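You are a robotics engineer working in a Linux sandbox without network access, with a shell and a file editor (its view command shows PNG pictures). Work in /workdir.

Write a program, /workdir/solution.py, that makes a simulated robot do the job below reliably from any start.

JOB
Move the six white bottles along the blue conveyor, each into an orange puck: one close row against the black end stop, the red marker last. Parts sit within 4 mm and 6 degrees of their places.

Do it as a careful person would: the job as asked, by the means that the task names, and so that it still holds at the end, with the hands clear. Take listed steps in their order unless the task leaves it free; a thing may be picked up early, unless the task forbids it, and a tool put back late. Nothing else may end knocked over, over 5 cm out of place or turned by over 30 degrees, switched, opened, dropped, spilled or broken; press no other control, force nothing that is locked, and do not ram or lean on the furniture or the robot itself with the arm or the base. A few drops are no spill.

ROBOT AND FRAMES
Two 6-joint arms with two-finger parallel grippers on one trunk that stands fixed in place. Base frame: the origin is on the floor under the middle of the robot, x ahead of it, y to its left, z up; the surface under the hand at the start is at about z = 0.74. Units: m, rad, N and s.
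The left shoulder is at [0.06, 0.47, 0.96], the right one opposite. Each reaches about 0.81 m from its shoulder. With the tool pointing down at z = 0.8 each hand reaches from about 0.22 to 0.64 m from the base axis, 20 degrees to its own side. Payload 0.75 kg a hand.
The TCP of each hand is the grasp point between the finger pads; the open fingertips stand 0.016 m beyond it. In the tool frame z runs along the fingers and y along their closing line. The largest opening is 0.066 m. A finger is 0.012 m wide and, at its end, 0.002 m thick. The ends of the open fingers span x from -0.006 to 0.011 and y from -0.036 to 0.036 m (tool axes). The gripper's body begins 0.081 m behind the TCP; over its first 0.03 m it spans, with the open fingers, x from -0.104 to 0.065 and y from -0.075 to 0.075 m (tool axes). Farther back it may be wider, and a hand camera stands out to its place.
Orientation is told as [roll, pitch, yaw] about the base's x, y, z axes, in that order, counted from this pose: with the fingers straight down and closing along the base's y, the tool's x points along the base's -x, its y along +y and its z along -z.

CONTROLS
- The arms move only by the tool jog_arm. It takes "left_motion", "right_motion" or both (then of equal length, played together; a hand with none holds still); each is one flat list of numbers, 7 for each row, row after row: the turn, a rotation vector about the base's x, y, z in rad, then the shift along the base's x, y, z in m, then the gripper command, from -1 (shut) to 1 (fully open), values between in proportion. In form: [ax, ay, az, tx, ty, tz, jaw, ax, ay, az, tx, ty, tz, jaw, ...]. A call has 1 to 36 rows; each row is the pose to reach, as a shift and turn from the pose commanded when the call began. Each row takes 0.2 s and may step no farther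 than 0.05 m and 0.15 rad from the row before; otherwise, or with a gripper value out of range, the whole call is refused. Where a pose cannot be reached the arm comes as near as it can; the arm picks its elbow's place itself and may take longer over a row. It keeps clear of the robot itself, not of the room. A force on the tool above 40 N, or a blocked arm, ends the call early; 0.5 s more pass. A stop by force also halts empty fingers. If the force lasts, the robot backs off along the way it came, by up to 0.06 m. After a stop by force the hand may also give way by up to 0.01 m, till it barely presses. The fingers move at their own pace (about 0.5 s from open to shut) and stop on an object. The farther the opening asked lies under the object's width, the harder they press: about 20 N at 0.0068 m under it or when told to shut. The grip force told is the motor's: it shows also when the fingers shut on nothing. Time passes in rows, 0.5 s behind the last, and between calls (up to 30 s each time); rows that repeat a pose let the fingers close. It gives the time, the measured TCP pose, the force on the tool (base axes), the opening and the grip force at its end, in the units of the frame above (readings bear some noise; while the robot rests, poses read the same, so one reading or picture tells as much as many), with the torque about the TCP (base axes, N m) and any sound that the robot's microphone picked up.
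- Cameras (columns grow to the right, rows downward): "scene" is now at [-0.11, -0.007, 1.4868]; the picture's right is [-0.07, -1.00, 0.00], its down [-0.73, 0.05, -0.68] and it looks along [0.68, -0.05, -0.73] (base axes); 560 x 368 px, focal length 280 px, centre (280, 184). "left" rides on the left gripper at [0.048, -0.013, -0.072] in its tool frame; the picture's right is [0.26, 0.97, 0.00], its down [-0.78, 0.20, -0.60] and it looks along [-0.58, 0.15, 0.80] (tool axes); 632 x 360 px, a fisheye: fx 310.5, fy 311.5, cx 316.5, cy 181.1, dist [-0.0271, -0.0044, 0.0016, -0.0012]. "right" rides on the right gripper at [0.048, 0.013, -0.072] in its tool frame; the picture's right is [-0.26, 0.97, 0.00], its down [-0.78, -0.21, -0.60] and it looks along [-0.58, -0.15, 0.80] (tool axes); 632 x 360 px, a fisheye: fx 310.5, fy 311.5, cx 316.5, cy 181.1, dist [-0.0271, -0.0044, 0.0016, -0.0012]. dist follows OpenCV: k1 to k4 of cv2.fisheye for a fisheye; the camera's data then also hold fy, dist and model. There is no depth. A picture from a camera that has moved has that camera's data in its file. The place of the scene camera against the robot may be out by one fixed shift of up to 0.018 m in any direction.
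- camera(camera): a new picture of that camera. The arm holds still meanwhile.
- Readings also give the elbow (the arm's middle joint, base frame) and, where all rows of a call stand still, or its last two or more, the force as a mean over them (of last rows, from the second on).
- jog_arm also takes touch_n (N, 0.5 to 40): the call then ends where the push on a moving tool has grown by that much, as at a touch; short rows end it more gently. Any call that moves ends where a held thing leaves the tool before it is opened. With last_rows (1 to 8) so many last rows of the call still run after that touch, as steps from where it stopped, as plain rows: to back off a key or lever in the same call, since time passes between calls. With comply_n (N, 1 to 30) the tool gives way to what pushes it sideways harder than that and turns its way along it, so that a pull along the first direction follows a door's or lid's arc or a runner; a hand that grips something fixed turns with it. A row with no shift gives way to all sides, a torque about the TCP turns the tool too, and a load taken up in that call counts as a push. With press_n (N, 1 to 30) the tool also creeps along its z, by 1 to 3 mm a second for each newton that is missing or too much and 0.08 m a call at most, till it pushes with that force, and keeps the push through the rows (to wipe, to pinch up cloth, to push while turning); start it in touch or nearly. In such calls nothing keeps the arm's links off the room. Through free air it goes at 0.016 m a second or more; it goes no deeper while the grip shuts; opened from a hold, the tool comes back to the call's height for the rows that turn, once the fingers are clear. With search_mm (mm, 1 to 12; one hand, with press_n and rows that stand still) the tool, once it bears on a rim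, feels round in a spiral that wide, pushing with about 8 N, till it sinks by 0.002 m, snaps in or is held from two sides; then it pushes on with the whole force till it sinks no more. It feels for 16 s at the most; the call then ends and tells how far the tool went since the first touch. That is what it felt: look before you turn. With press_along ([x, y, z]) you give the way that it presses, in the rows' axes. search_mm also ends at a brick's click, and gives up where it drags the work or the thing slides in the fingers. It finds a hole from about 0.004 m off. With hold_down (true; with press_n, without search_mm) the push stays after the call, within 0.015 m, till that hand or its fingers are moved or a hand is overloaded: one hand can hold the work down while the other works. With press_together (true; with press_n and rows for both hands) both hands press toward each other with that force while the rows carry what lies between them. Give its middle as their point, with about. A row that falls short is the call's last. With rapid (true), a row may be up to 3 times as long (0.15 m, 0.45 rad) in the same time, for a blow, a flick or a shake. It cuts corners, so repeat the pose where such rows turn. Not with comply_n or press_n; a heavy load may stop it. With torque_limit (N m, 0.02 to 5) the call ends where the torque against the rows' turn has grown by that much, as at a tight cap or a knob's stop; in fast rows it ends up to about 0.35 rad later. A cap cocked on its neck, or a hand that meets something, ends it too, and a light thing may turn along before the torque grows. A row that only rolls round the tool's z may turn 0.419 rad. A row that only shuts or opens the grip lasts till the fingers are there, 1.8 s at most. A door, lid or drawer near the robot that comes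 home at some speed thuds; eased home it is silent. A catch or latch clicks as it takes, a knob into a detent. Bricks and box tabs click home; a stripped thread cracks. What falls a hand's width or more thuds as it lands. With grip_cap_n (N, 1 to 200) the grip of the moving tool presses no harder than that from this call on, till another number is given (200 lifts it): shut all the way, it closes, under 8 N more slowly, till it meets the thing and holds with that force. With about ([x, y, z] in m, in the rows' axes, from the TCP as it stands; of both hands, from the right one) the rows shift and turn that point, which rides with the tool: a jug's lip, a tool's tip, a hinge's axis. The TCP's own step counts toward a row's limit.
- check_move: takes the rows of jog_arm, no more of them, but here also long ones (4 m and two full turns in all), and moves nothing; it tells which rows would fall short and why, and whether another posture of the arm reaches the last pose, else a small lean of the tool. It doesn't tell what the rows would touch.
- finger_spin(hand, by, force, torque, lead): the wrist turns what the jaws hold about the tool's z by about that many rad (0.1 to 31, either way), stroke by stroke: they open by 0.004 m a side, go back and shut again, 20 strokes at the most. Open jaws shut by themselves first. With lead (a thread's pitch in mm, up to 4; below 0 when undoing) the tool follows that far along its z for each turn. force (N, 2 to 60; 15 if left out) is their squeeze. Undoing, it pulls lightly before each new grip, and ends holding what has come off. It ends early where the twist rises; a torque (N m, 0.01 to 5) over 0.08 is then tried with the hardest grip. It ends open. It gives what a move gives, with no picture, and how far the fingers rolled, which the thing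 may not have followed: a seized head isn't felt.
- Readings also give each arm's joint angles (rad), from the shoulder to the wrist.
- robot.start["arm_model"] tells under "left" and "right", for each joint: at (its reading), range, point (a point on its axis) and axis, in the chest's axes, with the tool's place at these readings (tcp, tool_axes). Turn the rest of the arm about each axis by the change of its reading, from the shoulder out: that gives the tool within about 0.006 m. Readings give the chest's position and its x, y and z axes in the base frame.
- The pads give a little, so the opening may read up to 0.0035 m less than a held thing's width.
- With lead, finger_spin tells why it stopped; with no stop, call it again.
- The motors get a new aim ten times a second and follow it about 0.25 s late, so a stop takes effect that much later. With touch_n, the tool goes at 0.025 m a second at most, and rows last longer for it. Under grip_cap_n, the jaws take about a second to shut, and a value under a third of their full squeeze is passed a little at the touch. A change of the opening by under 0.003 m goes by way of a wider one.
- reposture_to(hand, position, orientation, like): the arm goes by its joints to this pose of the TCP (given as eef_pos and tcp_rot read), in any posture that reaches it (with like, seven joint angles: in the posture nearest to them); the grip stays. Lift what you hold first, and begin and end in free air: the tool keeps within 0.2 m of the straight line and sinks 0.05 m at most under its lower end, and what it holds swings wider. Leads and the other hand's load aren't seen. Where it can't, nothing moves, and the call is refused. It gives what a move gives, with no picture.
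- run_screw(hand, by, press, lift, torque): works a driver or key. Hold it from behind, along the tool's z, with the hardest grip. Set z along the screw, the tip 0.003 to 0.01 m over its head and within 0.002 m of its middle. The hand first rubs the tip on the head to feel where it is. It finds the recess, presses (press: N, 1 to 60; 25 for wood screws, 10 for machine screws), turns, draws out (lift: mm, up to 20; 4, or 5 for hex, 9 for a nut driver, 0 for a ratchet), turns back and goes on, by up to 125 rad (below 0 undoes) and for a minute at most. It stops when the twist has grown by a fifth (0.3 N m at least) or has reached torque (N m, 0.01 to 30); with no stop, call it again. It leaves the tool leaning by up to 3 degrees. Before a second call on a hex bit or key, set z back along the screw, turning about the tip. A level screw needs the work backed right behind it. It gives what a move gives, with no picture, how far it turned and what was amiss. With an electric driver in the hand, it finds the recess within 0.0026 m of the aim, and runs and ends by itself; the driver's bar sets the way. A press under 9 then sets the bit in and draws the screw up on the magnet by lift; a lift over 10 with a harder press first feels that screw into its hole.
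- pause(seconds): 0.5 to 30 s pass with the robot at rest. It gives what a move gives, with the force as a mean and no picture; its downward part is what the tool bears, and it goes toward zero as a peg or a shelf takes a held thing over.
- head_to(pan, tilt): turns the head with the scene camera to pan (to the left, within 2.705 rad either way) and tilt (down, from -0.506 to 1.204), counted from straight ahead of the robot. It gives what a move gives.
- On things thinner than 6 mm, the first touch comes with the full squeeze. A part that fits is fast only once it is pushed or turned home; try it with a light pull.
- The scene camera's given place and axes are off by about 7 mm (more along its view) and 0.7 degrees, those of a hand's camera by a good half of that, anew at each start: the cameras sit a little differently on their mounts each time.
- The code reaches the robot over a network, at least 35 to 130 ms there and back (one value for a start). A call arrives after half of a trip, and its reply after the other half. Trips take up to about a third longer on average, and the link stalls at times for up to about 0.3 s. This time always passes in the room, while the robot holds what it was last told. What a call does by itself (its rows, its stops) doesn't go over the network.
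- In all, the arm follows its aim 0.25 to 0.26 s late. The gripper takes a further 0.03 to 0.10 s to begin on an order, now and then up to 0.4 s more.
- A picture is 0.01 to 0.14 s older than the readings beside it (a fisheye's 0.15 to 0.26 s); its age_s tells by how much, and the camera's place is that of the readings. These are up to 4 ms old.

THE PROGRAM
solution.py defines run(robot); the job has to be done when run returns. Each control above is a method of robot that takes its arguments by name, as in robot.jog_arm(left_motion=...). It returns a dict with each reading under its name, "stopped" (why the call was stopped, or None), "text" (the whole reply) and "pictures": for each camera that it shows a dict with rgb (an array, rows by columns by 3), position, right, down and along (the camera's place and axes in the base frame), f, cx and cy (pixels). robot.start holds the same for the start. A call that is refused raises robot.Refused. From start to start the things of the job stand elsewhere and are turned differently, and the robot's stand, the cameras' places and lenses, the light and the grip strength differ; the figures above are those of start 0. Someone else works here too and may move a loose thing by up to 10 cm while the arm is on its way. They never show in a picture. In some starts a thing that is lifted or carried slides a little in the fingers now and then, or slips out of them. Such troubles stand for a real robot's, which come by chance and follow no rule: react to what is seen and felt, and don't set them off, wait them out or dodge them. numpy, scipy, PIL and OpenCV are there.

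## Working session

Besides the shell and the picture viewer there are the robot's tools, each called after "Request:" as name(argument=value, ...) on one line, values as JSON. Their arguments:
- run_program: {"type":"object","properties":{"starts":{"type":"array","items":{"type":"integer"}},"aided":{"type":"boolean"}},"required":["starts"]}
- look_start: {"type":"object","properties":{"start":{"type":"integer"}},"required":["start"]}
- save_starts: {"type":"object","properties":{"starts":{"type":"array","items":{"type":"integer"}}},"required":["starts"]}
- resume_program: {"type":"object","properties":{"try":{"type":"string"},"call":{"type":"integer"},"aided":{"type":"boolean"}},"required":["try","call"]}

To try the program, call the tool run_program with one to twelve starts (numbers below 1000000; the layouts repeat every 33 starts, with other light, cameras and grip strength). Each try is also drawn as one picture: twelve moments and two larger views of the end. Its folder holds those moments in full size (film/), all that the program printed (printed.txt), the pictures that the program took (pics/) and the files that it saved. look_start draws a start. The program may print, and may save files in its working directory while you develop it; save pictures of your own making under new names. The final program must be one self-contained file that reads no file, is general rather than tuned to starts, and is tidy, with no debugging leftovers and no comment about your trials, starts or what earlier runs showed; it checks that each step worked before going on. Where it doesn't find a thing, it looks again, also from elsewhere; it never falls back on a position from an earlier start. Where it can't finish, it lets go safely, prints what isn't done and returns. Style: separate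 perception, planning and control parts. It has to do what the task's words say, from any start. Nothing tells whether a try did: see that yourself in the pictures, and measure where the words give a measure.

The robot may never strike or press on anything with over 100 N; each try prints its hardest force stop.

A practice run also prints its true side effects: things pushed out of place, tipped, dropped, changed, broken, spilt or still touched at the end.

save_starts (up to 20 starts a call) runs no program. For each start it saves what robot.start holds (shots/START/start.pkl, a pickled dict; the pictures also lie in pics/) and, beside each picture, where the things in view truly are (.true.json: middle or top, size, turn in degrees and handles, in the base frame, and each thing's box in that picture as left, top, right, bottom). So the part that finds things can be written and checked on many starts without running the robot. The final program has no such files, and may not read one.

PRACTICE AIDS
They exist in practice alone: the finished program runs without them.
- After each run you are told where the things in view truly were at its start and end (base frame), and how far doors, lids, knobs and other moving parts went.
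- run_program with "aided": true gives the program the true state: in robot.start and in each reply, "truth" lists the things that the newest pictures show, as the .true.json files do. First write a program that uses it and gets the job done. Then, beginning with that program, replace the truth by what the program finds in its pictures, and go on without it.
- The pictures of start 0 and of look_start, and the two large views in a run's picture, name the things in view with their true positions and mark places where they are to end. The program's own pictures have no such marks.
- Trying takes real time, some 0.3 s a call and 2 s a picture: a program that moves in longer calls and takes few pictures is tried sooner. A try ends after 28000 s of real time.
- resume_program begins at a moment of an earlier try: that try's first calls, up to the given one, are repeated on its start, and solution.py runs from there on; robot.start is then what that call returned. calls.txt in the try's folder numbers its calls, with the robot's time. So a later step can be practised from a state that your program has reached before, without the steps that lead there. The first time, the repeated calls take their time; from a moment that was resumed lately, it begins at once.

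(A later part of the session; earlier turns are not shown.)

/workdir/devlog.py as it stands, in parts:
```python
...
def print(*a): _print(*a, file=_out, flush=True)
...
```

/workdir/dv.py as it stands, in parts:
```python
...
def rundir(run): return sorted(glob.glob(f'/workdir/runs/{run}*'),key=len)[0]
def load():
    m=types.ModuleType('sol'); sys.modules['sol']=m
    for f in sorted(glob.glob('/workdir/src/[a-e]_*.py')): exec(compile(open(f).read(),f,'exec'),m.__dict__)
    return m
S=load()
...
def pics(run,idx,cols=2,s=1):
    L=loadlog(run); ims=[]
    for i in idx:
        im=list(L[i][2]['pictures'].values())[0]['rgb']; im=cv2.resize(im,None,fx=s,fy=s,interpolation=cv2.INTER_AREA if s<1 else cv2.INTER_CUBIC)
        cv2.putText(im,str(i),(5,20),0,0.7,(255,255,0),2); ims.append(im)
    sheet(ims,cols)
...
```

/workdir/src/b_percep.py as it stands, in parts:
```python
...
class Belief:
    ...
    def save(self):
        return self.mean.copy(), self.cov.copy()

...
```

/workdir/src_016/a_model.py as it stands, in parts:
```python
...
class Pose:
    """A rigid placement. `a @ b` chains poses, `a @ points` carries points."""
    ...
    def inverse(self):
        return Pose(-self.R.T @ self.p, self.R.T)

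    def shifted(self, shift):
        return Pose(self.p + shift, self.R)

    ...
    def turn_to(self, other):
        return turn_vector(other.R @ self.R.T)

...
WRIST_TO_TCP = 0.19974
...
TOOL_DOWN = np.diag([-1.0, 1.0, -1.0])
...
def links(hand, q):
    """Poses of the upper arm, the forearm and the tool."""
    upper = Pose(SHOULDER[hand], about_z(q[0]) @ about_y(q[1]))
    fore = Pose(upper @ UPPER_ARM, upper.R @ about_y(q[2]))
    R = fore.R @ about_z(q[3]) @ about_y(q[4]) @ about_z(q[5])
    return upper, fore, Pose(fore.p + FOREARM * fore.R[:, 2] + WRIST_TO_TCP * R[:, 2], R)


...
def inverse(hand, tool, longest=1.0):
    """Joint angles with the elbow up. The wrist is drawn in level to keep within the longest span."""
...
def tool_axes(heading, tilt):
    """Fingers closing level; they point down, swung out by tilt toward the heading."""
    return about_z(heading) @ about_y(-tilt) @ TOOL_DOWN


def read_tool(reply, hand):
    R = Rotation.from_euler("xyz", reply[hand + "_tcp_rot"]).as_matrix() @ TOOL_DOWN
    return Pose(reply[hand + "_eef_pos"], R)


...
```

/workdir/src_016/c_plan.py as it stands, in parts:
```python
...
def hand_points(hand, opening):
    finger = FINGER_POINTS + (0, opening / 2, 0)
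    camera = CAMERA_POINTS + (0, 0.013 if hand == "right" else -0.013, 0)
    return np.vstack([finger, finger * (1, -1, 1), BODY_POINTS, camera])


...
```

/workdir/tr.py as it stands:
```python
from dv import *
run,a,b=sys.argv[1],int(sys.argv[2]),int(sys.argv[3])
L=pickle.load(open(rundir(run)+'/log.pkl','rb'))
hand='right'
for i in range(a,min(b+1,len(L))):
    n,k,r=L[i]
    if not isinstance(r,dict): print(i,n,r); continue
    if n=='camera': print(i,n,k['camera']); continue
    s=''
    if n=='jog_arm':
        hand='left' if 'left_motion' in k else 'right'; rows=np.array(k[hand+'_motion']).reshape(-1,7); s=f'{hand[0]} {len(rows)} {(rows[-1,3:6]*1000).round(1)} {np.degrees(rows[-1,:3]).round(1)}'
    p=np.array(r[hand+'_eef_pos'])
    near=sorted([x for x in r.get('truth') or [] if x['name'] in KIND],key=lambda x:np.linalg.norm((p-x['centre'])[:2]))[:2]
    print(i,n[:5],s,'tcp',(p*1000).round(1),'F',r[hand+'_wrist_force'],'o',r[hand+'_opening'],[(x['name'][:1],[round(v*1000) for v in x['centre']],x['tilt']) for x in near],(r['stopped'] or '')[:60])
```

Request:
run_program(starts=[3,7,8,12,13,16], aided=true)

```text
start 3: the program ran to its end; ended at 810 s after 425 calls; force stops 0; side effects: none; picture: runs/018_start3/film.png
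truly, at the start (base frame, m): orange puck middle [0.456, -0.248, 0.754], turned 26.0 degrees; white bottle middle [0.617, 0.185, 0.85], turned -62.0 degrees; orange puck middle [0.542, -0.11, 0.754], turned -5.0 degrees; white bottle middle [0.614, 0.237, 0.85], turned -53.0 degrees; orange puck middle [0.481, -0.007, 0.754], turned 1.0 degrees; white bottle middle [0.616, 0.289, 0.85], turned -60.0 degrees; orange puck middle [0.36, 0.04, 0.754], turned -4.0 degrees; white bottle middle [0.614, 0.341, 0.85], turned -112.0 degrees; orange puck middle [0.489, 0.112, 0.754], turned -36.0 degrees; white bottle middle [0.615, 0.393, 0.85], turned -90.0 degrees; orange puck middle [0.393, 0.213, 0.754], turned 169.0 degrees; white bottle middle [0.617, 0.445, 0.85], turned -61.0 degrees; red lot marker middle [0.495, 0.305, 0.788], turned -36.0 degrees
truly, at the end (base frame, m): orange puck middle [0.615, -0.315, 0.816], turned 73.0 degrees; white bottle middle [0.616, -0.314, 0.856], turned -112.0 degrees; orange puck middle [0.614, -0.214, 0.816], turned 166.0 degrees; white bottle middle [0.616, -0.265, 0.856], turned -112.0 degrees; orange puck middle [0.616, -0.164, 0.816], turned -59.0 degrees; white bottle middle [0.615, -0.215, 0.856], turned -131.0 degrees; orange puck middle [0.616, -0.264, 0.816], turned -67.0 degrees; white bottle middle [0.616, -0.164, 0.856], turned -162.0 degrees; orange puck middle [0.615, -0.114, 0.816], turned -65.0 degrees; white bottle middle [0.615, -0.114, 0.856], turned -178.0 degrees; orange puck middle [0.614, -0.063, 0.816], turned -178.0 degrees; white bottle middle [0.614, -0.064, 0.856], turned -142.0 degrees; red lot marker middle [0.616, -0.014, 0.85], turned -12.0 degrees
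done

start 7: the program ran to its end; ended at 729 s after 415 calls; force stops 0; side effects: none; picture: runs/018_start7/film.png
truly, at the start (base frame, m): orange puck middle [0.386, -0.332, 0.754], turned 92.0 degrees; white bottle middle [0.567, 0.135, 0.85], turned -62.0 degrees; orange puck middle [0.458, -0.214, 0.754], turned 91.0 degrees; white bottle middle [0.564, 0.187, 0.85], turned -53.0 degrees; orange puck middle [0.289, -0.042, 0.754], turned 173.0 degrees; white bottle middle [0.566, 0.239, 0.85], turned -60.0 degrees; orange puck middle [0.49, -0.045, 0.754], turned 103.0 degrees; white bottle middle [0.564, 0.291, 0.85], turned -112.0 degrees; orange puck middle [0.442, 0.037, 0.754], turned 79.0 degrees; white bottle middle [0.565, 0.343, 0.85], turned -90.0 degrees; orange puck middle [0.425, 0.159, 0.754], turned -98.0 degrees; white bottle middle [0.567, 0.395, 0.85], turned -61.0 degrees; red lot marker middle [0.44, 0.282, 0.788], turned -133.0 degrees
truly, at the end (base frame, m): orange puck middle [0.566, -0.365, 0.816], turned 146.0 degrees; white bottle middle [0.567, -0.366, 0.856], turned -123.0 degrees; orange puck middle [0.566, -0.316, 0.816], turned 125.0 degrees; white bottle middle [0.565, -0.316, 0.856], turned -118.0 degrees; orange puck middle [0.566, -0.265, 0.816], turned 166.0 degrees; white bottle middle [0.565, -0.265, 0.856], turned -147.0 degrees; orange puck middle [0.566, -0.215, 0.816], turned 45.0 degrees; white bottle middle [0.566, -0.216, 0.856], turned 171.0 degrees; orange puck middle [0.565, -0.163, 0.816], turned -26.0 degrees; white bottle middle [0.565, -0.164, 0.856], turned -156.0 degrees; orange puck middle [0.567, -0.114, 0.816], turned -121.0 degrees; white bottle middle [0.566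, -0.114, 0.856], turned -106.0 degrees; red lot marker middle [0.565, -0.064, 0.85], turned 125.0 degrees
done

start 8: the program ran to its end; ended at 868 s after 459 calls; force stops 0; side effects: none; picture: runs/018_start8/film.png
truly, at the start (base frame, m): orange puck middle [0.474, -0.22, 0.754], turned -69.0 degrees; white bottle middle [0.617, 0.185, 0.85], turned -62.0 degrees; orange puck middle [0.334, -0.026, 0.754], turned -94.0 degrees; white bottle middle [0.614, 0.237, 0.85], turned -53.0 degrees; orange puck middle [0.425, -0.082, 0.754], turned 76.0 degrees; white bottle middle [0.616, 0.289, 0.85], turned -60.0 degrees; orange puck middle [0.484, 0.049, 0.754], turned 43.0 degrees; white bottle middle [0.614, 0.341, 0.85], turned -112.0 degrees; orange puck middle [0.402, 0.145, 0.754], turned 165.0 degrees; white bottle middle [0.615, 0.393, 0.85], turned -90.0 degrees; orange puck middle [0.428, 0.317, 0.754], turned -144.0 degrees; white bottle middle [0.622, 0.465, 0.85], turned -81.0 degrees; red lot marker middle [0.522, 0.192, 0.788], turned 36.0 degrees
truly, at the end (base frame, m): orange puck middle [0.615, -0.314, 0.816], turned -29.0 degrees; white bottle middle [0.615, -0.314, 0.856], turned -121.0 degrees; orange puck middle [0.616, -0.263, 0.816], turned -108.0 degrees; white bottle middle [0.616, -0.263, 0.856], turned -124.0 degrees; orange puck middle [0.615, -0.214, 0.816], turned -38.0 degrees; white bottle middle [0.614, -0.214, 0.856], turned -129.0 degrees; orange puck middle [0.614, -0.163, 0.816], turned -39.0 degrees; white bottle middle [0.615, -0.163, 0.856], turned -151.0 degrees; orange puck middle [0.614, -0.113, 0.816], turned 110.0 degrees; white bottle middle [0.614, -0.113, 0.856], turned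 178.0 degrees; orange puck middle [0.615, -0.063, 0.816], turned -155.0 degrees; white bottle middle [0.615, -0.064, 0.856], turned -123.0 degrees; red lot marker middle [0.616, -0.013, 0.85], turned -16.0 degrees
done

start 12: the program ran to its end; ended at 943 s after 580 calls; force stops 0; side effects: none; picture: runs/018_start12/film.png
truly, at the start (base frame, m): orange puck middle [0.294, -0.204, 0.754], turned -94.0 degrees; white bottle middle [0.567, 0.135, 0.85], turned -62.0 degrees; orange puck middle [0.439, -0.115, 0.754], turned -64.0 degrees; white bottle middle [0.564, 0.187, 0.85], turned -53.0 degrees; orange puck middle [0.327, -0.079, 0.754], turned 39.0 degrees; white bottle middle [0.566, 0.239, 0.85], turned -60.0 degrees; orange puck middle [0.446, -0.037, 0.754], turned 178.0 degrees; white bottle middle [0.564, 0.291, 0.85], turned -112.0 degrees; orange puck middle [0.453, 0.048, 0.754], turned 117.0 degrees; white bottle middle [0.565, 0.343, 0.85], turned -90.0 degrees; orange puck middle [0.467, 0.161, 0.754], turned -90.0 degrees; white bottle middle [0.567, 0.395, 0.85], turned -61.0 degrees; red lot marker middle [0.274, 0.158, 0.788], turned 122.0 degrees
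truly, at the end (base frame, m): orange puck middle [0.566, -0.364, 0.816], turned -124.0 degrees; white bottle middle [0.565, -0.364, 0.856], turned -132.0 degrees; orange puck middle [0.567, -0.263, 0.816], turned -57.0 degrees; white bottle middle [0.567, -0.315, 0.856], turned -138.0 degrees; orange puck middle [0.567, -0.315, 0.816], turned -56.0 degrees; white bottle middle [0.568, -0.262, 0.856], turned -123.0 degrees; orange puck middle [0.566, -0.213, 0.816], turned 81.0 degrees; white bottle middle [0.567, -0.213, 0.856], turned 171.0 degrees; orange puck middle [0.566, -0.163, 0.816], turned 28.0 degrees; white bottle middle [0.565, -0.163, 0.856], turned -150.0 degrees; orange puck middle [0.566, -0.106, 0.816], turned -115.0 degrees; white bottle middle [0.566, -0.106, 0.856], turned -93.0 degrees; red lot marker middle [0.387, -0.052, 0.761], turned 95.0 degrees
done

start 13: the program ran to its end; ended at 886 s after 461 calls; force stops 0; side effects: none; picture: runs/018_start13/film.png
truly, at the start (base frame, m): orange puck middle [0.325, -0.205, 0.754], turned 139.0 degrees; white bottle middle [0.564, 0.132, 0.85], turned 132.0 degrees; orange puck middle [0.336, -0.042, 0.754], turned -104.0 degrees; white bottle middle [0.558, 0.204, 0.85], turned 105.0 degrees; orange puck middle [0.442, -0.027, 0.754], turned -2.0 degrees; white bottle middle [0.566, 0.289, 0.85], turned -60.0 degrees; orange puck middle [0.433, 0.041, 0.754], turned -86.0 degrees; white bottle middle [0.564, 0.341, 0.85], turned -112.0 degrees; orange puck middle [0.336, 0.049, 0.754], turned 12.0 degrees; white bottle middle [0.565, 0.393, 0.85], turned -90.0 degrees; orange puck middle [0.432, 0.13, 0.754], turned 95.0 degrees; white bottle middle [0.567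, 0.445, 0.85], turned -61.0 degrees; red lot marker middle [0.329, 0.198, 0.788], turned -131.0 degrees
truly, at the end (base frame, m): orange puck middle [0.566, -0.315, 0.816], turned 173.0 degrees; white bottle middle [0.565, -0.314, 0.856], turned 64.0 degrees; orange puck middle [0.565, -0.265, 0.816], turned -115.0 degrees; white bottle middle [0.565, -0.265, 0.856], turned 18.0 degrees; orange puck middle [0.566, -0.213, 0.816], turned -87.0 degrees; white bottle middle [0.566, -0.214, 0.856], turned -155.0 degrees; orange puck middle [0.564, -0.114, 0.816], turned -93.0 degrees; white bottle middle [0.566, -0.164, 0.856], turned -179.0 degrees; orange puck middle [0.565, -0.163, 0.816], turned 128.0 degrees; white bottle middle [0.564, -0.115, 0.856], turned -133.0 degrees; orange puck middle [0.566, -0.063, 0.816], turned 82.0 degrees; white bottle middle [0.566, -0.063, 0.856], turned -113.0 degrees; red lot marker middle [0.567, -0.013, 0.85], turned -164.0 degrees
done

start 16: the program ran to its end; ended at 838 s after 456 calls; force stops 0; side effects: none; picture: runs/018_start16/film.png
truly, at the start (base frame, m): orange puck middle [0.452, -0.264, 0.754], turned 116.0 degrees; white bottle middle [0.567, 0.135, 0.85], turned -62.0 degrees; orange puck middle [0.355, -0.189, 0.754], turned 154.0 degrees; white bottle middle [0.564, 0.187, 0.85], turned -53.0 degrees; orange puck middle [0.45, -0.109, 0.754], turned -4.0 degrees; white bottle middle [0.566, 0.239, 0.85], turned -60.0 degrees; orange puck middle [0.309, -0.053, 0.754], turned -153.0 degrees; white bottle middle [0.564, 0.291, 0.85], turned -112.0 degrees; orange puck middle [0.407, 0.079, 0.754], turned 100.0 degrees; white bottle middle [0.565, 0.343, 0.85], turned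 -90.0 degrees; orange puck middle [0.443, 0.279, 0.754], turned 174.0 degrees; white bottle middle [0.567, 0.395, 0.85], turned -61.0 degrees; red lot marker middle [0.333, 0.247, 0.788], turned -83.0 degrees
truly, at the end (base frame, m): orange puck middle [0.565, -0.315, 0.816], turned 49.0 degrees; white bottle middle [0.566, -0.364, 0.856], turned -117.0 degrees; orange puck middle [0.566, -0.364, 0.816], turned -171.0 degrees; white bottle middle [0.565, -0.315, 0.856], turned -110.0 degrees; orange puck middle [0.565, -0.263, 0.816], turned -8.0 degrees; white bottle middle [0.565, -0.264, 0.856], turned -120.0 degrees; orange puck middle [0.565, -0.213, 0.816], turned 153.0 degrees; white bottle middle [0.566, -0.213, 0.856], turned 171.0 degrees; orange puck middle [0.566, -0.163, 0.816], turned 2.0 degrees; white bottle middle [0.566, -0.163, 0.856], turned -157.0 degrees; orange puck middle [0.564, -0.113, 0.816], turned 144.0 degrees; white bottle middle [0.564, -0.114, 0.856], turned -104.0 degrees; red lot marker middle [0.564, -0.064, 0.85], turned -21.0 degrees
done
```

```bash
cd /workdir && for s in 3 7 8 13 16; do echo == $s; grep -E "Trouble|DROP|SHIFT|Error|^sim|RIGHT|one" runs/018_start$s/out.txt | cut -c1-150; done; echo == 12; grep -E "Trouble|DROP|SHIFT|Error|^sim|RIGHT|one|LOCATE" runs/018_start12/out.txt | cut -c1-170
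```

```text
== 3
DROP puck 2 -25.8
Trouble: dev drop 1
43 RIGHTING puck 2 [602.8, -256.4, 824.4] lean 22 -> ('right', [520.0, -250.0, 740.0], -250.0, 0.46, [-24.0, 10.0], [-14.0, 30.0])
DROP offset puck 2 [-2.2, -4.5, 0.0]
DROP puck 6 -35.4
Trouble: dev drop 2
87 RIGHTING puck 6 [504.2, -177.7, 754.5] lean 177 -> ('right', [400.0, -175.0, 765.0], -175.0, 5.41, [-70.0, 45.0], [91.0, -45.0])
101 RIGHTING puck 6 [403.8, -188.6, 764.5] lean 89 -> ('right', [355.0, -175.0, 740.0], -175.0, 1.26, [-89.0, -44.0], [85.0, 45.0])
DROP offset bottle 4 [-4.8, -1.4, 0.0]
DROP offset puck 5 [3.2, 3.8, 0.0]
DROP offset puck 3 [-4.1, 2.9, 0.0]
DROP marker -42.8
Trouble: dev drop 3
DROP offset marker [-4.8, -1.2, 0.0]
Done: six bottles in pucks and the marker stand in a close row.
sim 809.8 calls 426 pictures 106 real 1243 cpu 119
== 7
DROP offset puck 2 [2.7, 4.2, 0.0]
DROP offset puck 5 [2.1, 4.5, 0.0]
DROP offset bottle 3 [4.7, -1.7, 0.0]
DROP bottle 4 -86.9
Trouble: dev drop 1
DROP offset bottle 4 [-4.9, 0.7, 0.0]
DROP puck 4 -13.4
Trouble: dev drop 2
216 RIGHTING puck 4 [561.0, -150.7, 823.2] lean 16 -> ('right', [475.0, -145.0, 740.0], -145.0, 0.69, [50.0, 20.0], [8.0, 30.0])
DROP marker -49.3
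Trouble: dev drop 3
Done: six bottles in pucks and the marker stand in a close row.
sim 728.6 calls 416 pictures 99 real 1116 cpu 100
== 8
Trouble: puck 6 is not where it was
DROP puck 1 -51.7
Trouble: dev drop 1
67 RIGHTING puck 1 [522.4, -202.2, 754.4] lean 179 -> ('right', [415.0, -205.0, 765.0], -205.0, 5.39, [-50.0, 46.0], [77.0, -45.0])
81 RIGHTING puck 1 [415.7, -218.8, 764.7] lean 89 -> ('right', [370.0, -205.0, 740.0], -205.0, 1.31, [-103.0, -44.0], [-9.0, 45.0])
DROP puck 1 -48.0
Trouble: dev drop 2
111 RIGHTING puck 1 [535.9, -201.4, 754.2] lean 177 -> ('right', [475.0, -205.0, 765.0], -205.0, 5.49, [-40.0, 47.0], [103.0, -45.0])
125 RIGHTING puck 1 [476.2, -219.2, 764.8] lean 89 -> ('right', [415.0, -205.0, 740.0], -205.0, 1.31, [-77.0, -44.0], [7.0, 45.0])
DROP offset bottle 2 [-3.2, 3.9, 0.0]
DROP offset bottle 1 [4.2, -2.8, 0.0]
DROP offset puck 2 [2.7, 4.2, 0.0]
DROP offset bottle 3 [3.1, 4.0, 0.0]
DROP marker -63.1
Trouble: dev drop 3
416 RIGHTING marker [475.0, 45.8, 760.8] lean 101 -> ('left', [400.0, 65.0, 740.0], 65.0, 2.42, [-31.0, 56.0], [-130.0, -45.0])
Done: six bottles in pucks and the marker stand in a close row.
sim 868.3 calls 460 pictures 115 real 1333 cpu 122
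== 13
DROP offset puck 5 [4.0, -3.0, 0.0]
DROP offset bottle 3 [-3.7, 3.4, 0.0]
DROP offset bottle 4 [3.4, -3.7, 0.0]
DROP puck 2 -60.3
Trouble: dev drop 1
182 RIGHTING puck 2 [480.2, -143.5, 755.2] lean 178 -> ('right', [430.0, -145.0, 765.0], -145.0, 5.45, [-60.0, 45.0], [111.0, -45.0])
196 RIGHTING puck 2 [435.5, -156.0, 765.4] lean 89 -> ('right', [385.0, -145.0, 740.0], -145.0, 1.49, [-69.0, -29.0], [-15.0, 60.0])
DROP puck 2 -40.7
Trouble: dev drop 2
227 RIGHTING puck 2 [481.6, -143.3, 755.0] lean 178 -> ('right', [430.0, -145.0, 765.0], -145.0, 5.48, [10.0, 46.0], [111.0, -45.0])
241 RIGHTING puck 2 [436.8, -157.6, 765.4] lean 89 -> ('right', [385.0, -145.0, 740.0], -145.0, 1.49, [-68.0, -29.0], [-15.0, 60.0])
DROP offset puck 4 [2.5, 4.4, 0.0]
DROP offset bottle 2 [-4.8, 1.6, 0.0]
DROP offset bottle 5 [-1.2, 4.9, 0.0]
DROP marker -28.7
Trouble: dev drop 3
420 RIGHTING marker [577.1, 99.6, 822.3] lean 101 -> ('left', [490.0, 50.0, 740.0], 50.0, 3.56, [87.0, -26.0], [-4.0, 75.0])
Done: six bottles in pucks and the marker stand in a close row.
sim 886.0 calls 462 pictures 115 real 1338 cpu 132
== 16
DROP puck 1 -63.9
Trouble: dev drop 1
DROP puck 6 -49.8
Trouble: dev drop 2
94 RIGHTING puck 6 [447.1, -201.2, 755.8] lean 179 -> ('right', [385.0, -205.0, 765.0], -205.0, 5.27, [82.0, 45.0], [59.0, -45.0])
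107 RIGHTING puck 6 [380.1, -216.8, 764.0] lean 89 -> ('right', [370.0, -160.0, 740.0], -160.0, 1.32, [-120.0, -44.0], [15.0, 45.0])
DROP offset bottle 1 [-3.3, 3.8, 0.0]
DROP offset bottle 3 [-1.9, 4.6, 0.0]
DROP offset puck 1 [-5.0, -0.1, 0.0]
DROP offset puck 2 [-4.6, -2.0, 0.0]
DROP marker -48.7
Trouble: dev drop 3
415 RIGHTING marker [429.2, -106.4, 760.0] lean 102 -> ('right', [415.0, -70.0, 740.0], -70.0, 2.62, [37.0, 42.0], [138.0, -60.0])
DROP offset marker [2.5, -4.4, 0.0]
Done: six bottles in pucks and the marker stand in a close row.
sim 837.8 calls 457 pictures 113 real 1253 cpu 114
== 12
DROP puck 1 -22.8
Trouble: dev drop 1
   LOCATE puck 1 UF lean 90 44 44 true [576, -355, 827] t90 err [-1.1, -1.8, 2.8]
   LOCATE puck 1 F lean 90 44 44 true [576, -355, 827] t90 err [0.1, -1.1, 0.7]
30 RIGHTING puck 1 [576.1, -356.1, 827.7] lean 90 -> ('right', [445.0, -400.0, 765.0], -400.0, 4.84, [4.0, -0.0], [10.0, -0.0])
43 RIGHTING puck 1 [456.5, -397.7, 766.4] lean 90 -> ('right', [400.0, -400.0, 765.0], -400.0, 4.0, [11.0, -0.0], [12.0, -0.0])
56 RIGHTING puck 1 [416.4, -396.2, 766.3] lean 90 -> ('right', [355.0, -400.0, 765.0], -400.0, 4.0, [12.0, -0.0], [13.0, -0.0])
69 RIGHTING puck 1 [368.8, -395.1, 766.9] lean 90 -> ('right', [445.0, -370.0, 740.0], -370.0, 3.14, [13.0, -30.0], [-75.0, 60.0])
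DROP puck 1 -67.6
Trouble: dev drop 2
   LOCATE puck 1  lean 0 56 58 true [497, -357, 754] t0 err [1.0, -2.4, -0.0]
DROP offset puck 1 [3.7, -3.4, 0.0]
DROP offset puck 5 [1.3, 4.8, 0.0]
DROP offset puck 3 [-4.4, 2.4, 0.0]
DROP offset bottle 6 [-1.9, 4.6, 0.0]
   STOPPED 226 stopped in row 8 (left hand): the held thing left the tool; the commanded pose is now the measured one
Trouble: the left arm stopped in row 8 (left hand): the held thing left the tool; the commanded pose is now the measured one
   LOCATE bottle 3  lean 0 69 72 true [563, 240, 850] t0 err [1.7, -0.4, 0.2]
DROP offset bottle 3 [-0.6, 5.0, 0.0]
DROP offset puck 6 [-3.5, -3.6, 0.0]
DROP offset puck 4 [3.3, 3.8, 0.0]
DROP marker -41.5
Trouble: dev drop 3
   LOCATE marker UF lean 102 64 68 true [387, -52, 761] t101 err [0.8, 0.2, -4.7]
   LOCATE marker F lean 101 45 46 true [387, -52, 761] t101 err [1.6, -0.6, -0.8]
525 RIGHTING marker [388.6, -52.6, 760.2] lean 101 -> ('right', [385.0, -55.0, 740.0], -55.0, 1.83, [0.0, 56.0], [132.0, -45.0])
Trouble: the fingers did not get round marker
   LOCATE marker F lean 101 48 49 true [387, -52, 761] t101 err [0.6, -0.8, 0.8]
536 RIGHTING marker [387.6, -52.8, 761.8] lean 101 -> ('right', [385.0, -55.0, 740.0], -55.0, 1.8, [1.0, 56.0], [132.0, -45.0])
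Trouble: the fingers did not get round marker
   LOCATE marker F lean 101 46 47 true [387, -52, 761] t101 err [-0.8, -0.3, 1.5]
547 RIGHTING marker [386.2, -52.3, 762.5] lean 101 -> ('right', [385.0, -55.0, 740.0], -55.0, 1.8, [0.0, 56.0], [132.0, -45.0])
Trouble: the fingers did not get round marker
   LOCATE marker F lean 101 48 48 true [387, -52, 761] t101 err [-0.8, -0.6, 1.2]
558 RIGHTING marker [386.2, -52.6, 762.2] lean 101 -> ('right', [385.0, -55.0, 740.0], -55.0, 1.8, [1.0, 56.0], [132.0, -45.0])
Trouble: the fingers did not get round marker
   LOCATE marker F lean 101 45 46 true [387, -52, 761] t101 err [-0.9, -0.4, 0.8]
569 RIGHTING marker [386.1, -52.4, 761.8] lean 101 -> ('right', [385.0, -55.0, 740.0], -55.0, 1.81, [1.0, 56.0], [132.0, -45.0])
Trouble: the fingers did not get round marker
Not done: the bottle of place 6 is off its place; the marker does not close the row; marker has fallen.
sim 943.2 calls 581 pictures 126 real 1396 cpu 131
```

```bash
cd /workdir && sed -n '/^525/,/^547/p' runs/018_start12/out.txt | cut -c1-170; python3 tr.py 018_start12 525 536; python3 - <<'EOF'
from dv import *
L=pickle.load(open(rundir('018_start12')+'/log.pkl','rb'))
for i in (526,528,529):
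    r=L[i][2]; print(i, r['right_joint angles'], r['right_tcp_rot'])
pics('018_start12',[527,536])
EOF
```

```text
525 RIGHTING marker [388.6, -52.6, 760.2] lean 101 -> ('right', [385.0, -55.0, 740.0], -55.0, 1.83, [0.0, 56.0], [132.0, -45.0])
   527 look right C.C....C..C.. [565.6, -393.6]
Trouble: the fingers did not get round marker
   534 look right C.C....C..C.. [565.6, -393.6]
   536 look right C............ [565.6, -393.6]
   LOCATE marker F lean 101 48 49 true [387, -52, 761] t101 err [0.6, -0.8, 0.8]
536 RIGHTING marker [387.6, -52.8, 761.8] lean 101 -> ('right', [385.0, -55.0, 740.0], -55.0, 1.8, [1.0, 56.0], [132.0, -45.0])
   538 look right C.C....C..C.. [565.6, -393.6]
Trouble: the fingers did not get round marker
   545 look right C.C....C..C.. [565.6, -393.6]
   547 look right C.....C...... [565.6, -393.6]
   LOCATE marker F lean 101 46 47 true [387, -52, 761] t101 err [-0.8, -0.3, 1.5]
547 RIGHTING marker [386.2, -52.3, 762.5] lean 101 -> ('right', [385.0, -55.0, 740.0], -55.0, 1.8, [0.0, 56.0], [132.0, -45.0])
525 camera right
526 jog_a r 16 [-64.1  22.6 -57. ] [ 26.9 -50.7 -47.5] tcp [298.4 -46.2 790. ] F [-0.7, -5.7, 4.1] o 0.0399 [('r', [387, -52, 761], 101), ('o', [566, -106, 816], 0)] 
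527 camera right
528 jog_a r 7 [ 52.2  -2.6 -29.8] [-0.   0.2 -0.5] tcp [299.9 -41.4 789. ] F [-3.2, -6.5, 5.4] o 0.0399 [('r', [387, -52, 761], 101), ('o', [566, -106, 816], 0)] 
529 pause  tcp [300.  -41.  788.9] F [-3.0, -7.5, 5.2] o 0.0399 [('r', [387, -52, 761], 101), ('o', [566, -106, 816], 0)] 
530 jog_a r 3 [0. 0. 0.] [0. 0. 0.] tcp [300.2 -40.9 788.9] F [-3.2, -6.1, 5.5] o 0.0399 [('r', [387, -52, 761], 101), ('o', [566, -106, 816], 0)] 
531 jog_a r 3 [0. 0. 0.] [0. 0. 0.] tcp [300.3 -40.9 788.9] F [-4.6, -5.7, 5.7] o 0.0399 [('r', [387, -52, 761], 101), ('o', [566, -106, 816], 0)] 
532 jog_a r 5 [-78.2   6.5  52.7] [ 0.7 -0.3  0.9] tcp [284.7 -41.  792.9] F [1.2, 5.9, -6.3] o 0.0399 [('r', [387, -52, 761], 101), ('o', [566, -106, 816], 0)] 
533 pause  tcp [284.6 -41.6 793.5] F [1.1, 7.8, -5.2] o 0.0399 [('r', [387, -52, 761], 101), ('o', [566, -106, 816], 0)] 
534 camera right
535 jog_a r 16 [ 97.5 -25.9  45. ] [-27.   49.4  47.5] tcp [378.6 -67.  845.4] F [-6.5, -7.7, 1.7] o 0.0399 [('r', [387, -52, 761], 101), ('o', [566, -106, 816], 0)] 
536 camera right
526 [1.4, 0.742, 0.0, 1.751, -1.311, 1.004, 2.374] [0.019, -0.977, -0.011]
528 [1.398, 0.75, 0.0, 1.74, -1.326, 0.995, 2.379] [0.035, -0.981, -0.012]
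529 [1.398, 0.75, 0.0, 1.74, -1.326, 0.993, 2.379] [0.037, -0.981, -0.012]
```

View /workdir/v/a.png

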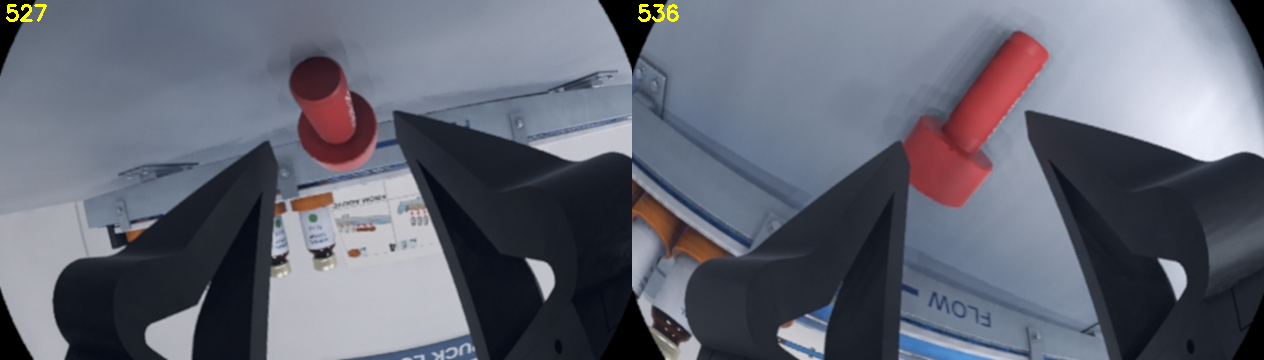

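```bash
cd /workdir && grep -nE "^ *52[6-9]" runs/018_start12/calls.txt | cut -c1-400; python3 - <<'EOF'
from dv import *
L=pickle.load(open(rundir('018_start12')+'/log.pkl','rb'))
r=L[528][2]; print({k:v for k,v in r.items() if k not in('truth','pictures')})
q=S.inverse('right',S.read_tool(r,'right')); u,f,t=S.links('right',q)
print(f.p, t.p-S.WRIST_TO_TCP*t.R[:,2]); P=t@S.hand_points('right',0.066); print(P[np.argsort(P[:,0])[:8]]*1000)
EOF
grep -n "PLATFORM" src/*.py
```

```text
526:526 858.3 s jog_arm
527:527 858.3 s camera
528:528 859.8 s jog_arm
529:529 860.9 s pause
{'stopped': None, 'time_s': 859.8, 'left_eef_pos': [0.3818, 0.4054, 0.9917], 'left_tcp_rot': [0.065, 0.014, -0.248], 'left_wrist_force': [0.1, -1.0, -0.3], 'left_torque': [-0.01, -0.02, 0.04], 'left_opening': 0.0349, 'left_grasp_force': 0.0, 'left_joint angles': [0.237, -0.066, 0.0, 1.881, -0.066, 1.34, 0.003], 'left_elbow': [0.1004, 0.4611, 1.2645], 'right_eef_pos': [0.2999, -0.0414, 0.789], 'right_tcp_rot': [0.035, -0.981, -0.012], 'right_wrist_force': [-3.2, -6.5, 5.4], 'right_torque': [-0.13, -0.06, -0.12], 'right_opening': 0.0399, 'right_grasp_force': 0.1, 'right_joint angles': [1.398, 0.75, 0.0, 1.74, -1.326, 0.995, 2.379], 'right_elbow': [0.1044, -0.2268, 1.1419], 'right hand out of reach, approached as far as the arm can': "row 1 (row 1: the arm would meet the robot's body; short by 0.006 m and 0.0 rad)", "right joints allow a turn about the tool's z of": [0.698, -1.745], 'the right wrist leant on something, up to 7 N': '', 'chest position': [-0.0, 0.0001, 0.9599], 'chest axes': [[1.0, 0.0, 0.0], [0.0, 1.0, 0.0], [0.0, 0.0, 1.0]], 'head pan, tilt': [0.002, 0.799]}
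[ 0.1 -0.2  1.1] [ 0.1 -0.   0.9]
[[113.7 -11.2 871.8]
 [114.3 -46.2 871.1]
 [114.9 -81.2 870.4]
 [152.6 -11.7 929.9]
 [153.2 -46.6 929.3]
 [153.8 -81.6 928.6]
 [163.5  -9.7 838.4]
 [164.1 -44.7 837.7]]
src/a_model.py:186:PLATFORM_FRONT, PLATFORM_TOP = 0.185, 0.835
src/c_plan.py:120:    return not np.any((x < PLATFORM_FRONT) & (z < PLATFORM_TOP))
```

```bash
cd /workdir && cat > t25.py <<'EOF'
from dv import *
from collections import Counter
keys=Counter(); W=[]
base=None
for d in sorted(glob.glob('runs/01[2-8]_*')):
    try: L=pickle.load(open(d+'/log.pkl','rb'))
    except Exception as e: continue
    for i,(n,k,r) in enumerate(L):
        if not isinstance(r,dict) or n in('camera','start'): continue
        ex=[x for x in r if not x.startswith(('left_','right_','chest','head','time','stopped','truth','pictures')) and 'allow a turn' not in x]
        for x in ex:
            keys[x[:50]]+=1
        if n=='jog_arm':
            hand='left' if 'left_motion' in k else 'right'
            t=S.read_tool(r,hand); w=t.p-S.WRIST_TO_TCP*t.R[:,2]
            W.append((*w,len(ex)>0))
            if ex: print(d[5:],i,hand,(w*1000).round(),[(x[:45],str(r[x])[:90]) for x in ex])
print(keys)
W=np.array(W); np.save('W.npy',W)
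ok=W[W[:,3]==0]
for z in np.arange(0.82,1.1,0.03):
    m=ok[(ok[:,2]>z)&(ok[:,2]<z+0.03)&(np.abs(ok[:,1])<0.3)]
    if len(m): print(round(z,2),len(m),(m[np.argmin(m[:,0])][:3]*1000).round())
EOF
python3 t25.py | cut -c1-260 | tail -70
```

```text
012_start17 158 right [239. -15. 987.] [('right hand out of reach, approached as far as', "row 5 (row 5: the arm would meet the robot's body; short by 0.009 m and 0.017 rad)")]
012_start17 160 right [241. -11. 976.] [('right hand out of reach, approached as far as', "row 3 (row 3: the arm would meet the robot's body; short by 0.003 m and 0.0 rad)")]
012_start17 275 right [ 128.   -3. 1011.] [('right hand out of reach, approached as far as', "row 10 (row 10: the arm would meet the robot's body; short by 0.015 m and 0.0 rad)")]
017_start2 90 left [ 479.  215. 1143.] [('heard', 'thud')]
017_start2 171 right [ 511. -211. 1091.] [('heard', 'thud')]
017_start7 238 left [ 458.  221. 1117.] [('heard', 'thud')]
017_start9 318 left [ 509.  349. 1124.] [('heard', 'thud')]
018_start12 88 right [ 497. -354. 1075.] [('heard', 'thud')]
018_start12 528 right [134. -46. 900.] [('right hand out of reach, approached as far as', "row 1 (row 1: the arm would meet the robot's body; short by 0.006 m and 0.0 rad)"), ('the right wrist leant on something, up to 7 N', '')]
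018_start12 530 right [134. -46. 900.] [('the right wrist leant on something, up to 6 N', '')]
018_start12 531 right [134. -46. 900.] [('the right wrist leant on something, up to 5 N', '')]
018_start12 532 right [119. -43. 904.] [('right hand out of reach, approached as far as', "row 1 (row 1: the arm would meet the robot's body; short by 0.009 m and 0.0 rad)"), ('the right wrist leant on something, up to 5 N', '')]
018_start12 537 right [147. -50. 900.] [('right hand out of reach, approached as far as', "row 14 (row 14: the arm would meet the robot's body; short by 0.005 m and 0.0 rad)")]
018_start12 539 right [147. -50. 900.] [('right hand out of reach, approached as far as', "row 1 (row 1: the arm would meet the robot's body; short by 0.031 m and 0.017 rad)")]
018_start12 543 right [120. -51. 911.] [('right hand out of reach, approached as far as', "row 2 (row 2: the arm would meet the robot's body; short by 0.032 m and 0.0 rad)"), ('the right wrist leant on something, up to 4 N', '')]
018_start12 550 right [138. -51. 901.] [('right hand out of reach, approached as far as', "row 1 (row 1: the arm would meet the robot's body; short by 0.014 m and 0.017 rad)"), ('the right wrist leant on something, up to 5 N', '')]
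018_start12 552 right [138. -50. 901.] [('the right wrist leant on something, up to 4 N', '')]
018_start12 553 right [139. -50. 901.] [('the right wrist leant on something, up to 4 N', '')]
018_start12 554 right [121. -49. 905.] [('right hand out of reach, approached as far as', "row 1 (row 1: the arm would meet the robot's body; short by 0.009 m and 0.0 rad)"), ('the right wrist leant on something, up to 4 N', '')]
018_start12 559 right [147. -51. 901.] [('right hand out of reach, approached as far as', "row 14 (row 14: the arm would meet the robot's body; short by 0.007 m and 0.017 rad)")]
018_start12 561 right [147. -51. 900.] [('right hand out of reach, approached as far as', "row 1 (row 1: the arm would meet the robot's body; short by 0.03 m and 0.017 rad)")]
018_start12 565 right [120. -50. 910.] [('right hand out of reach, approached as far as', "row 2 (row 2: the arm would meet the robot's body; short by 0.028 m and 0.0 rad)"), ('the right wrist leant on something, up to 5 N', '')]
018_start12 570 right [135. -54. 901.] [('the right wrist leant on something, up to 5 N', '')]
018_start12 572 right [134. -54. 900.] [('right hand out of reach, approached as far as', "row 1 (row 1: the arm would meet the robot's body; short by 0.016 m and 0.017 rad)")]
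018_start12 576 right [123. -53. 901.] [('right hand out of reach, approached as far as', "row 1 (row 1: the arm would meet the robot's body; short by 0.02 m and 0.0 rad)"), ('the right wrist leant on something, up to 5 N', '')]
018_start13 208 right [158. -86. 892.] [('the right wrist leant on something, up to 6 N', '')]
018_start16 405 right [ 444.  -98. 1111.] [('heard', 'thud')]
018_start8 402 left [ 475.  124. 1055.] [('heard', 'thud')]
Counter({'right hand out of reach, approached as far as the ': 15, 'heard': 7, 'the right wrist leant on something, up to 5 N': 7, 'the right wrist leant on something, up to 4 N': 4, 'the right wrist leant on something, up to 7 N': 2, 'the right wrist leant on
0.85 20 [ 202. -100.  879.]
0.88 78 [133. -48. 902.]
0.91 172 [ 187. -173.  938.]
0.94 551 [ 193. -204.  941.]
0.97 456 [ 230. -270.  984.]
1.0 872 [ 128.   -3. 1009.]
1.03 1750 [ 209. -139. 1031.]
1.06 717 [ 115.  -28. 1085.]
1.09 1089 [ 141.  140. 1094.]
```

```bash
cd /workdir && python3 tr.py 018_start13 204 211 | cut -c1-200; ls runs/018_start12/film | head -20; python3 - <<'EOF'
from dv import *
for run,i in (('018_start13',208),('018_start12',528),('012_start17',158),('012_start17',275)):
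    L=pickle.load(open(rundir(run)+'/log.pkl','rb'))
    r=L[i][2]; t=S.read_tool(r,'right'); print(run,i,r['right_joint angles'],np.array(r['right_elbow'])*1000,t.p*1000,(t.p-S.WRIST_TO_TCP*t.R[:,2])*1000)
    P=t@S.hand_points('right',r['right_opening']); print((P[np.argsort(P[:,0]+P[:,2])[:4]]*1000).round().tolist())
EOF
```

```text
204 camera right
205 jog_a r 4 [ 2.7  6.  -6.1] [ 0.4 -1.2  0.1] tcp [ 373.3 -146.5  775.3] F [-1.9, -4.6, 3.2] o 0.0484 [('o', [372, -149, 756], 1), ('o', [433, 41, 754], 0)] 
206 jog_a r 2 [ 1.9 -1.2 -5. ] [ 0.1  0.1 -0.2] tcp [ 374.4 -145.   774. ] F [-2.7, -5.8, 8.2] o 0.0484 [('o', [373, -147, 754], 1), ('o', [433, 41, 754], 0)] 
207 jog_a r 3 [0. 0. 0.] [0. 0. 0.] tcp [ 374.4 -145.   773.9] F [0.0, 0.6, 0.2] o 0.0573 [('o', [373, -147, 754], 0), ('o', [433, 41, 754], 0)] 
208 jog_a r 6 [-51.6  11.4  36.5] [-0.  -0.4  0.5] tcp [ 330.7 -134.2  803.2] F [3.3, 2.4, -4.0] o 0.0573 [('o', [373, -147, 754], 0), ('o', [433, 41, 754], 0)] 
209 camera right
210 jog_a r 13 [ 43.4 -27.7  -8.1] [-6.6 44.8 37.5] tcp [ 365.5 -157.6  802. ] F [-0.5, 0.1, 1.6] o 0.0619 [('o', [373, -147, 754], 0), ('o', [566, -213, 816], 0)] 
211 camera right
00_0s.png
01_36s.png
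02_65s.png
03_105s.png
04_162s.png
05_235s.png
06_291s.png
07_406s.png
08_566s.png
09_737s.png
10_820s.png
11_943s.png
018_start13 208 [1.319, 0.71, 0.0, 1.887, -1.302, 1.192, 2.517] [ 120.5 -236.6 1149.2] [ 330.7 -134.2  803.2] [158.4 -85.8 891.8]
[[134.0, -116.0, 862.0], [143.0, -83.0, 861.0], [152.0, -49.0, 860.0], [229.0, -106.0, 783.0]]
018_start12 528 [1.398, 0.75, 0.0, 1.74, -1.326, 0.995, 2.379] [ 104.4 -226.8 1141.9] [299.9 -41.4 789. ] [133.9 -46.4 900. ]
[[192.0, -41.0, 783.0], [192.0, -19.0, 783.0], [115.0, -81.0, 870.0], [114.0, -46.0, 871.0]]
012_start17 158 [1.196, 0.698, 0.0, 1.452, 0.503, 0.515, -0.784] [ 145.  -247.4 1152.5] [231.1  94.  819.4] [239.2 -15.  986.6]
[[198.0, 95.0, 802.0], [196.0, 92.0, 805.0], [200.0, 95.0, 802.0], [195.0, 89.0, 808.0]]
012_start17 275 [1.426, 0.604, 0.0, 1.538, -0.606, 0.579, 1.11] [  90.8 -250.8 1172.4] [203.4  79.3 845.1] [ 128.5   -3.2 1010.9]
[[124.0, 91.0, 870.0], [115.0, 24.0, 881.0], [133.0, 97.0, 865.0], [125.0, 35.0, 876.0]]
```

View /workdir/runs/018_start12/film.png

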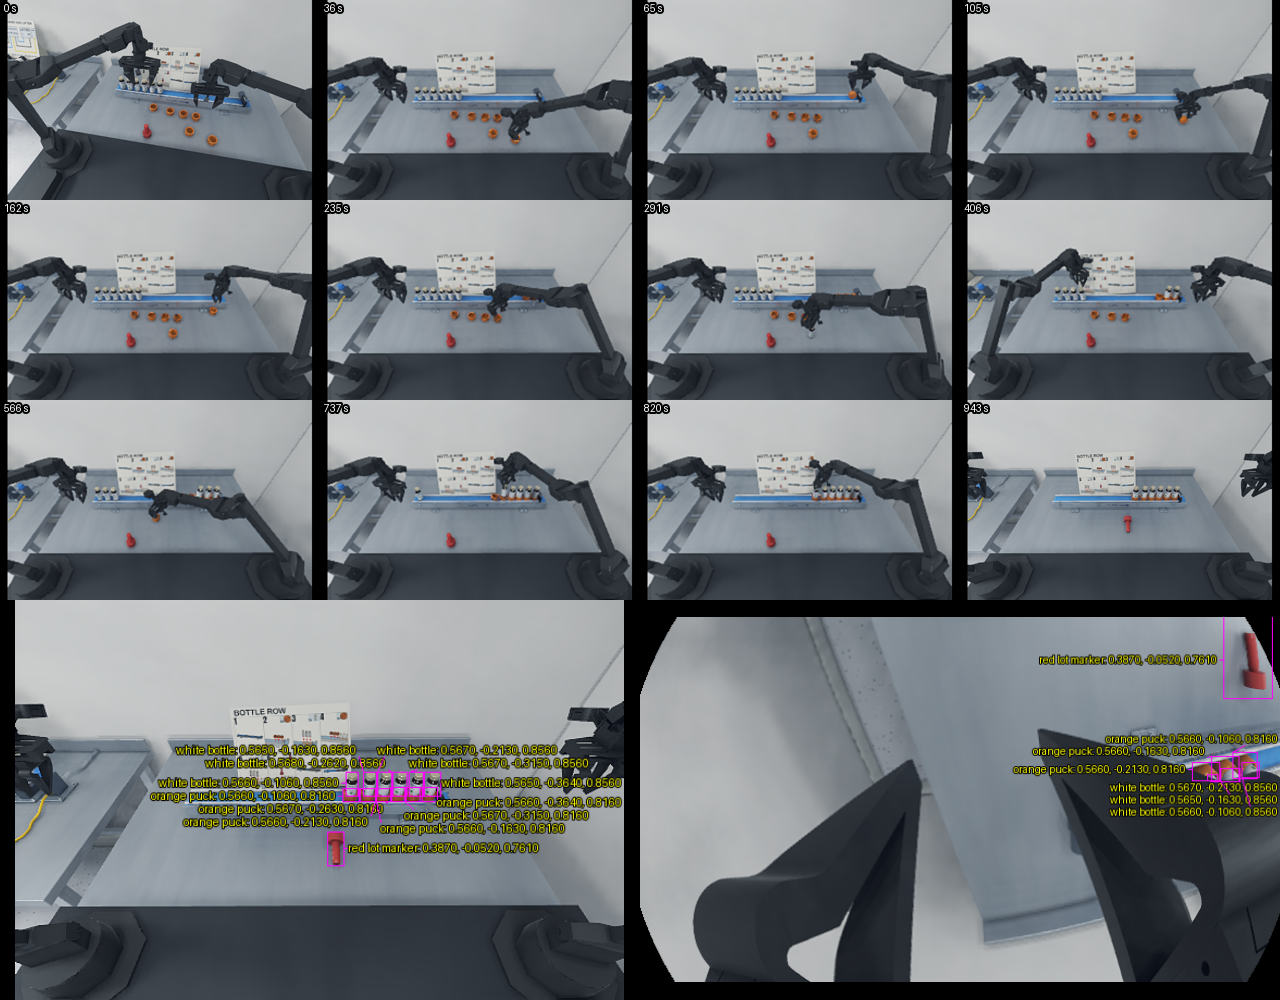

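```bash
cd /workdir && cat > exp8.py <<'EOF'

import pickle
def run(robot):
    out=open('out.txt','w')
    start=Pose((0.4,-0.2,1.0),TOOL_DOWN)
    robot.reposture_to(hand='left',position=[0.3,0.55,1.1],orientation=[0,0,0])
    robot.reposture_to(hand='right',position=start.p.tolist(),orientation=[0,0,0])
    def chk(*poses):
        rows=[np.r_[start.turn_to(p),p.p-start.p,1.0] for p in poses]
        r=robot.check_move(right_motion=np.concatenate(rows).tolist())
        return r
    r=chk(Pose((0.1,-0.2,1.0),TOOL_DOWN),Pose((0.1,-0.2,0.8),TOOL_DOWN)); print(r,file=out)
    def ok(p):
        r=chk(p.shifted((0,0,0.15)),p); t=r['text']
        return 'meet' not in t and 'short' not in t, t
    def bis(f,a,b):
        for _ in range(7):
            m=(a+b)/2
            if ok(f(m))[0]: a=m
            else: b=m
        return round(a,4), ok(f(b))[1][:160]
    for x in (0.1,0.14): print('top',x,bis(lambda z:Pose((x,-0.15,z),TOOL_DOWN),1.0,0.75),file=out,flush=True)
    for z in (0.76,0.79): print('front',z,bis(lambda x:Pose((x,-0.15,z),TOOL_DOWN),0.3,0.12),file=out,flush=True)
    for y in (-0.05,-0.25):
      for tilt in (30,45,60):
        for head in (0,30,60):
            R=tool_axes(np.radians(head),np.radians(tilt))
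            x,t=bis(lambda x:Pose((x,y,0.775),R),0.42,0.2)
            tool=Pose((x,y,0.775),R); w=tool.p-WRIST_TO_TCP*R[:,2]
            print('tilt',y,tilt,head,x,(w*1000).round(),t[:100],file=out,flush=True)
EOF
cat src/a_model.py exp8.py > solution.py
```

```text
(no output)
```

Request:
run_program(starts=[12], aided=true)

```text
start 12: the program ran to its end; ended at 12 s after 179 calls; force stops 0; side effects: none; picture: runs/019_start12/film.png
truly, at the start (base frame, m): orange puck middle [0.294, -0.204, 0.754], turned -94.0 degrees; white bottle middle [0.567, 0.135, 0.85], turned -62.0 degrees; orange puck middle [0.439, -0.115, 0.754], turned -64.0 degrees; white bottle middle [0.564, 0.187, 0.85], turned -53.0 degrees; orange puck middle [0.327, -0.079, 0.754], turned 39.0 degrees; white bottle middle [0.566, 0.239, 0.85], turned -60.0 degrees; orange puck middle [0.446, -0.037, 0.754], turned 178.0 degrees; white bottle middle [0.564, 0.291, 0.85], turned -112.0 degrees; orange puck middle [0.453, 0.048, 0.754], turned 117.0 degrees; white bottle middle [0.565, 0.343, 0.85], turned -90.0 degrees; orange puck middle [0.467, 0.161, 0.754], turned -90.0 degrees; white bottle middle [0.567, 0.395, 0.85], turned -61.0 degrees; red lot marker middle [0.274, 0.158, 0.788], turned 122.0 degrees
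truly, at the end (base frame, m): orange puck middle [0.294, -0.204, 0.754], turned -94.0 degrees; white bottle middle [0.567, 0.135, 0.85], turned -62.0 degrees; orange puck middle [0.439, -0.115, 0.754], turned -64.0 degrees; white bottle middle [0.564, 0.187, 0.85], turned -53.0 degrees; orange puck middle [0.327, -0.079, 0.754], turned 39.0 degrees; white bottle middle [0.566, 0.239, 0.85], turned -60.0 degrees; orange puck middle [0.446, -0.037, 0.754], turned 178.0 degrees; white bottle middle [0.564, 0.291, 0.85], turned -112.0 degrees; orange puck middle [0.453, 0.048, 0.754], turned 117.0 degrees; white bottle middle [0.565, 0.343, 0.85], turned -90.0 degrees; orange puck middle [0.467, 0.161, 0.754], turned -90.0 degrees; white bottle middle [0.567, 0.395, 0.85], turned -61.0 degrees; red lot marker middle [0.274, 0.158, 0.788], turned 122.0 degrees
```

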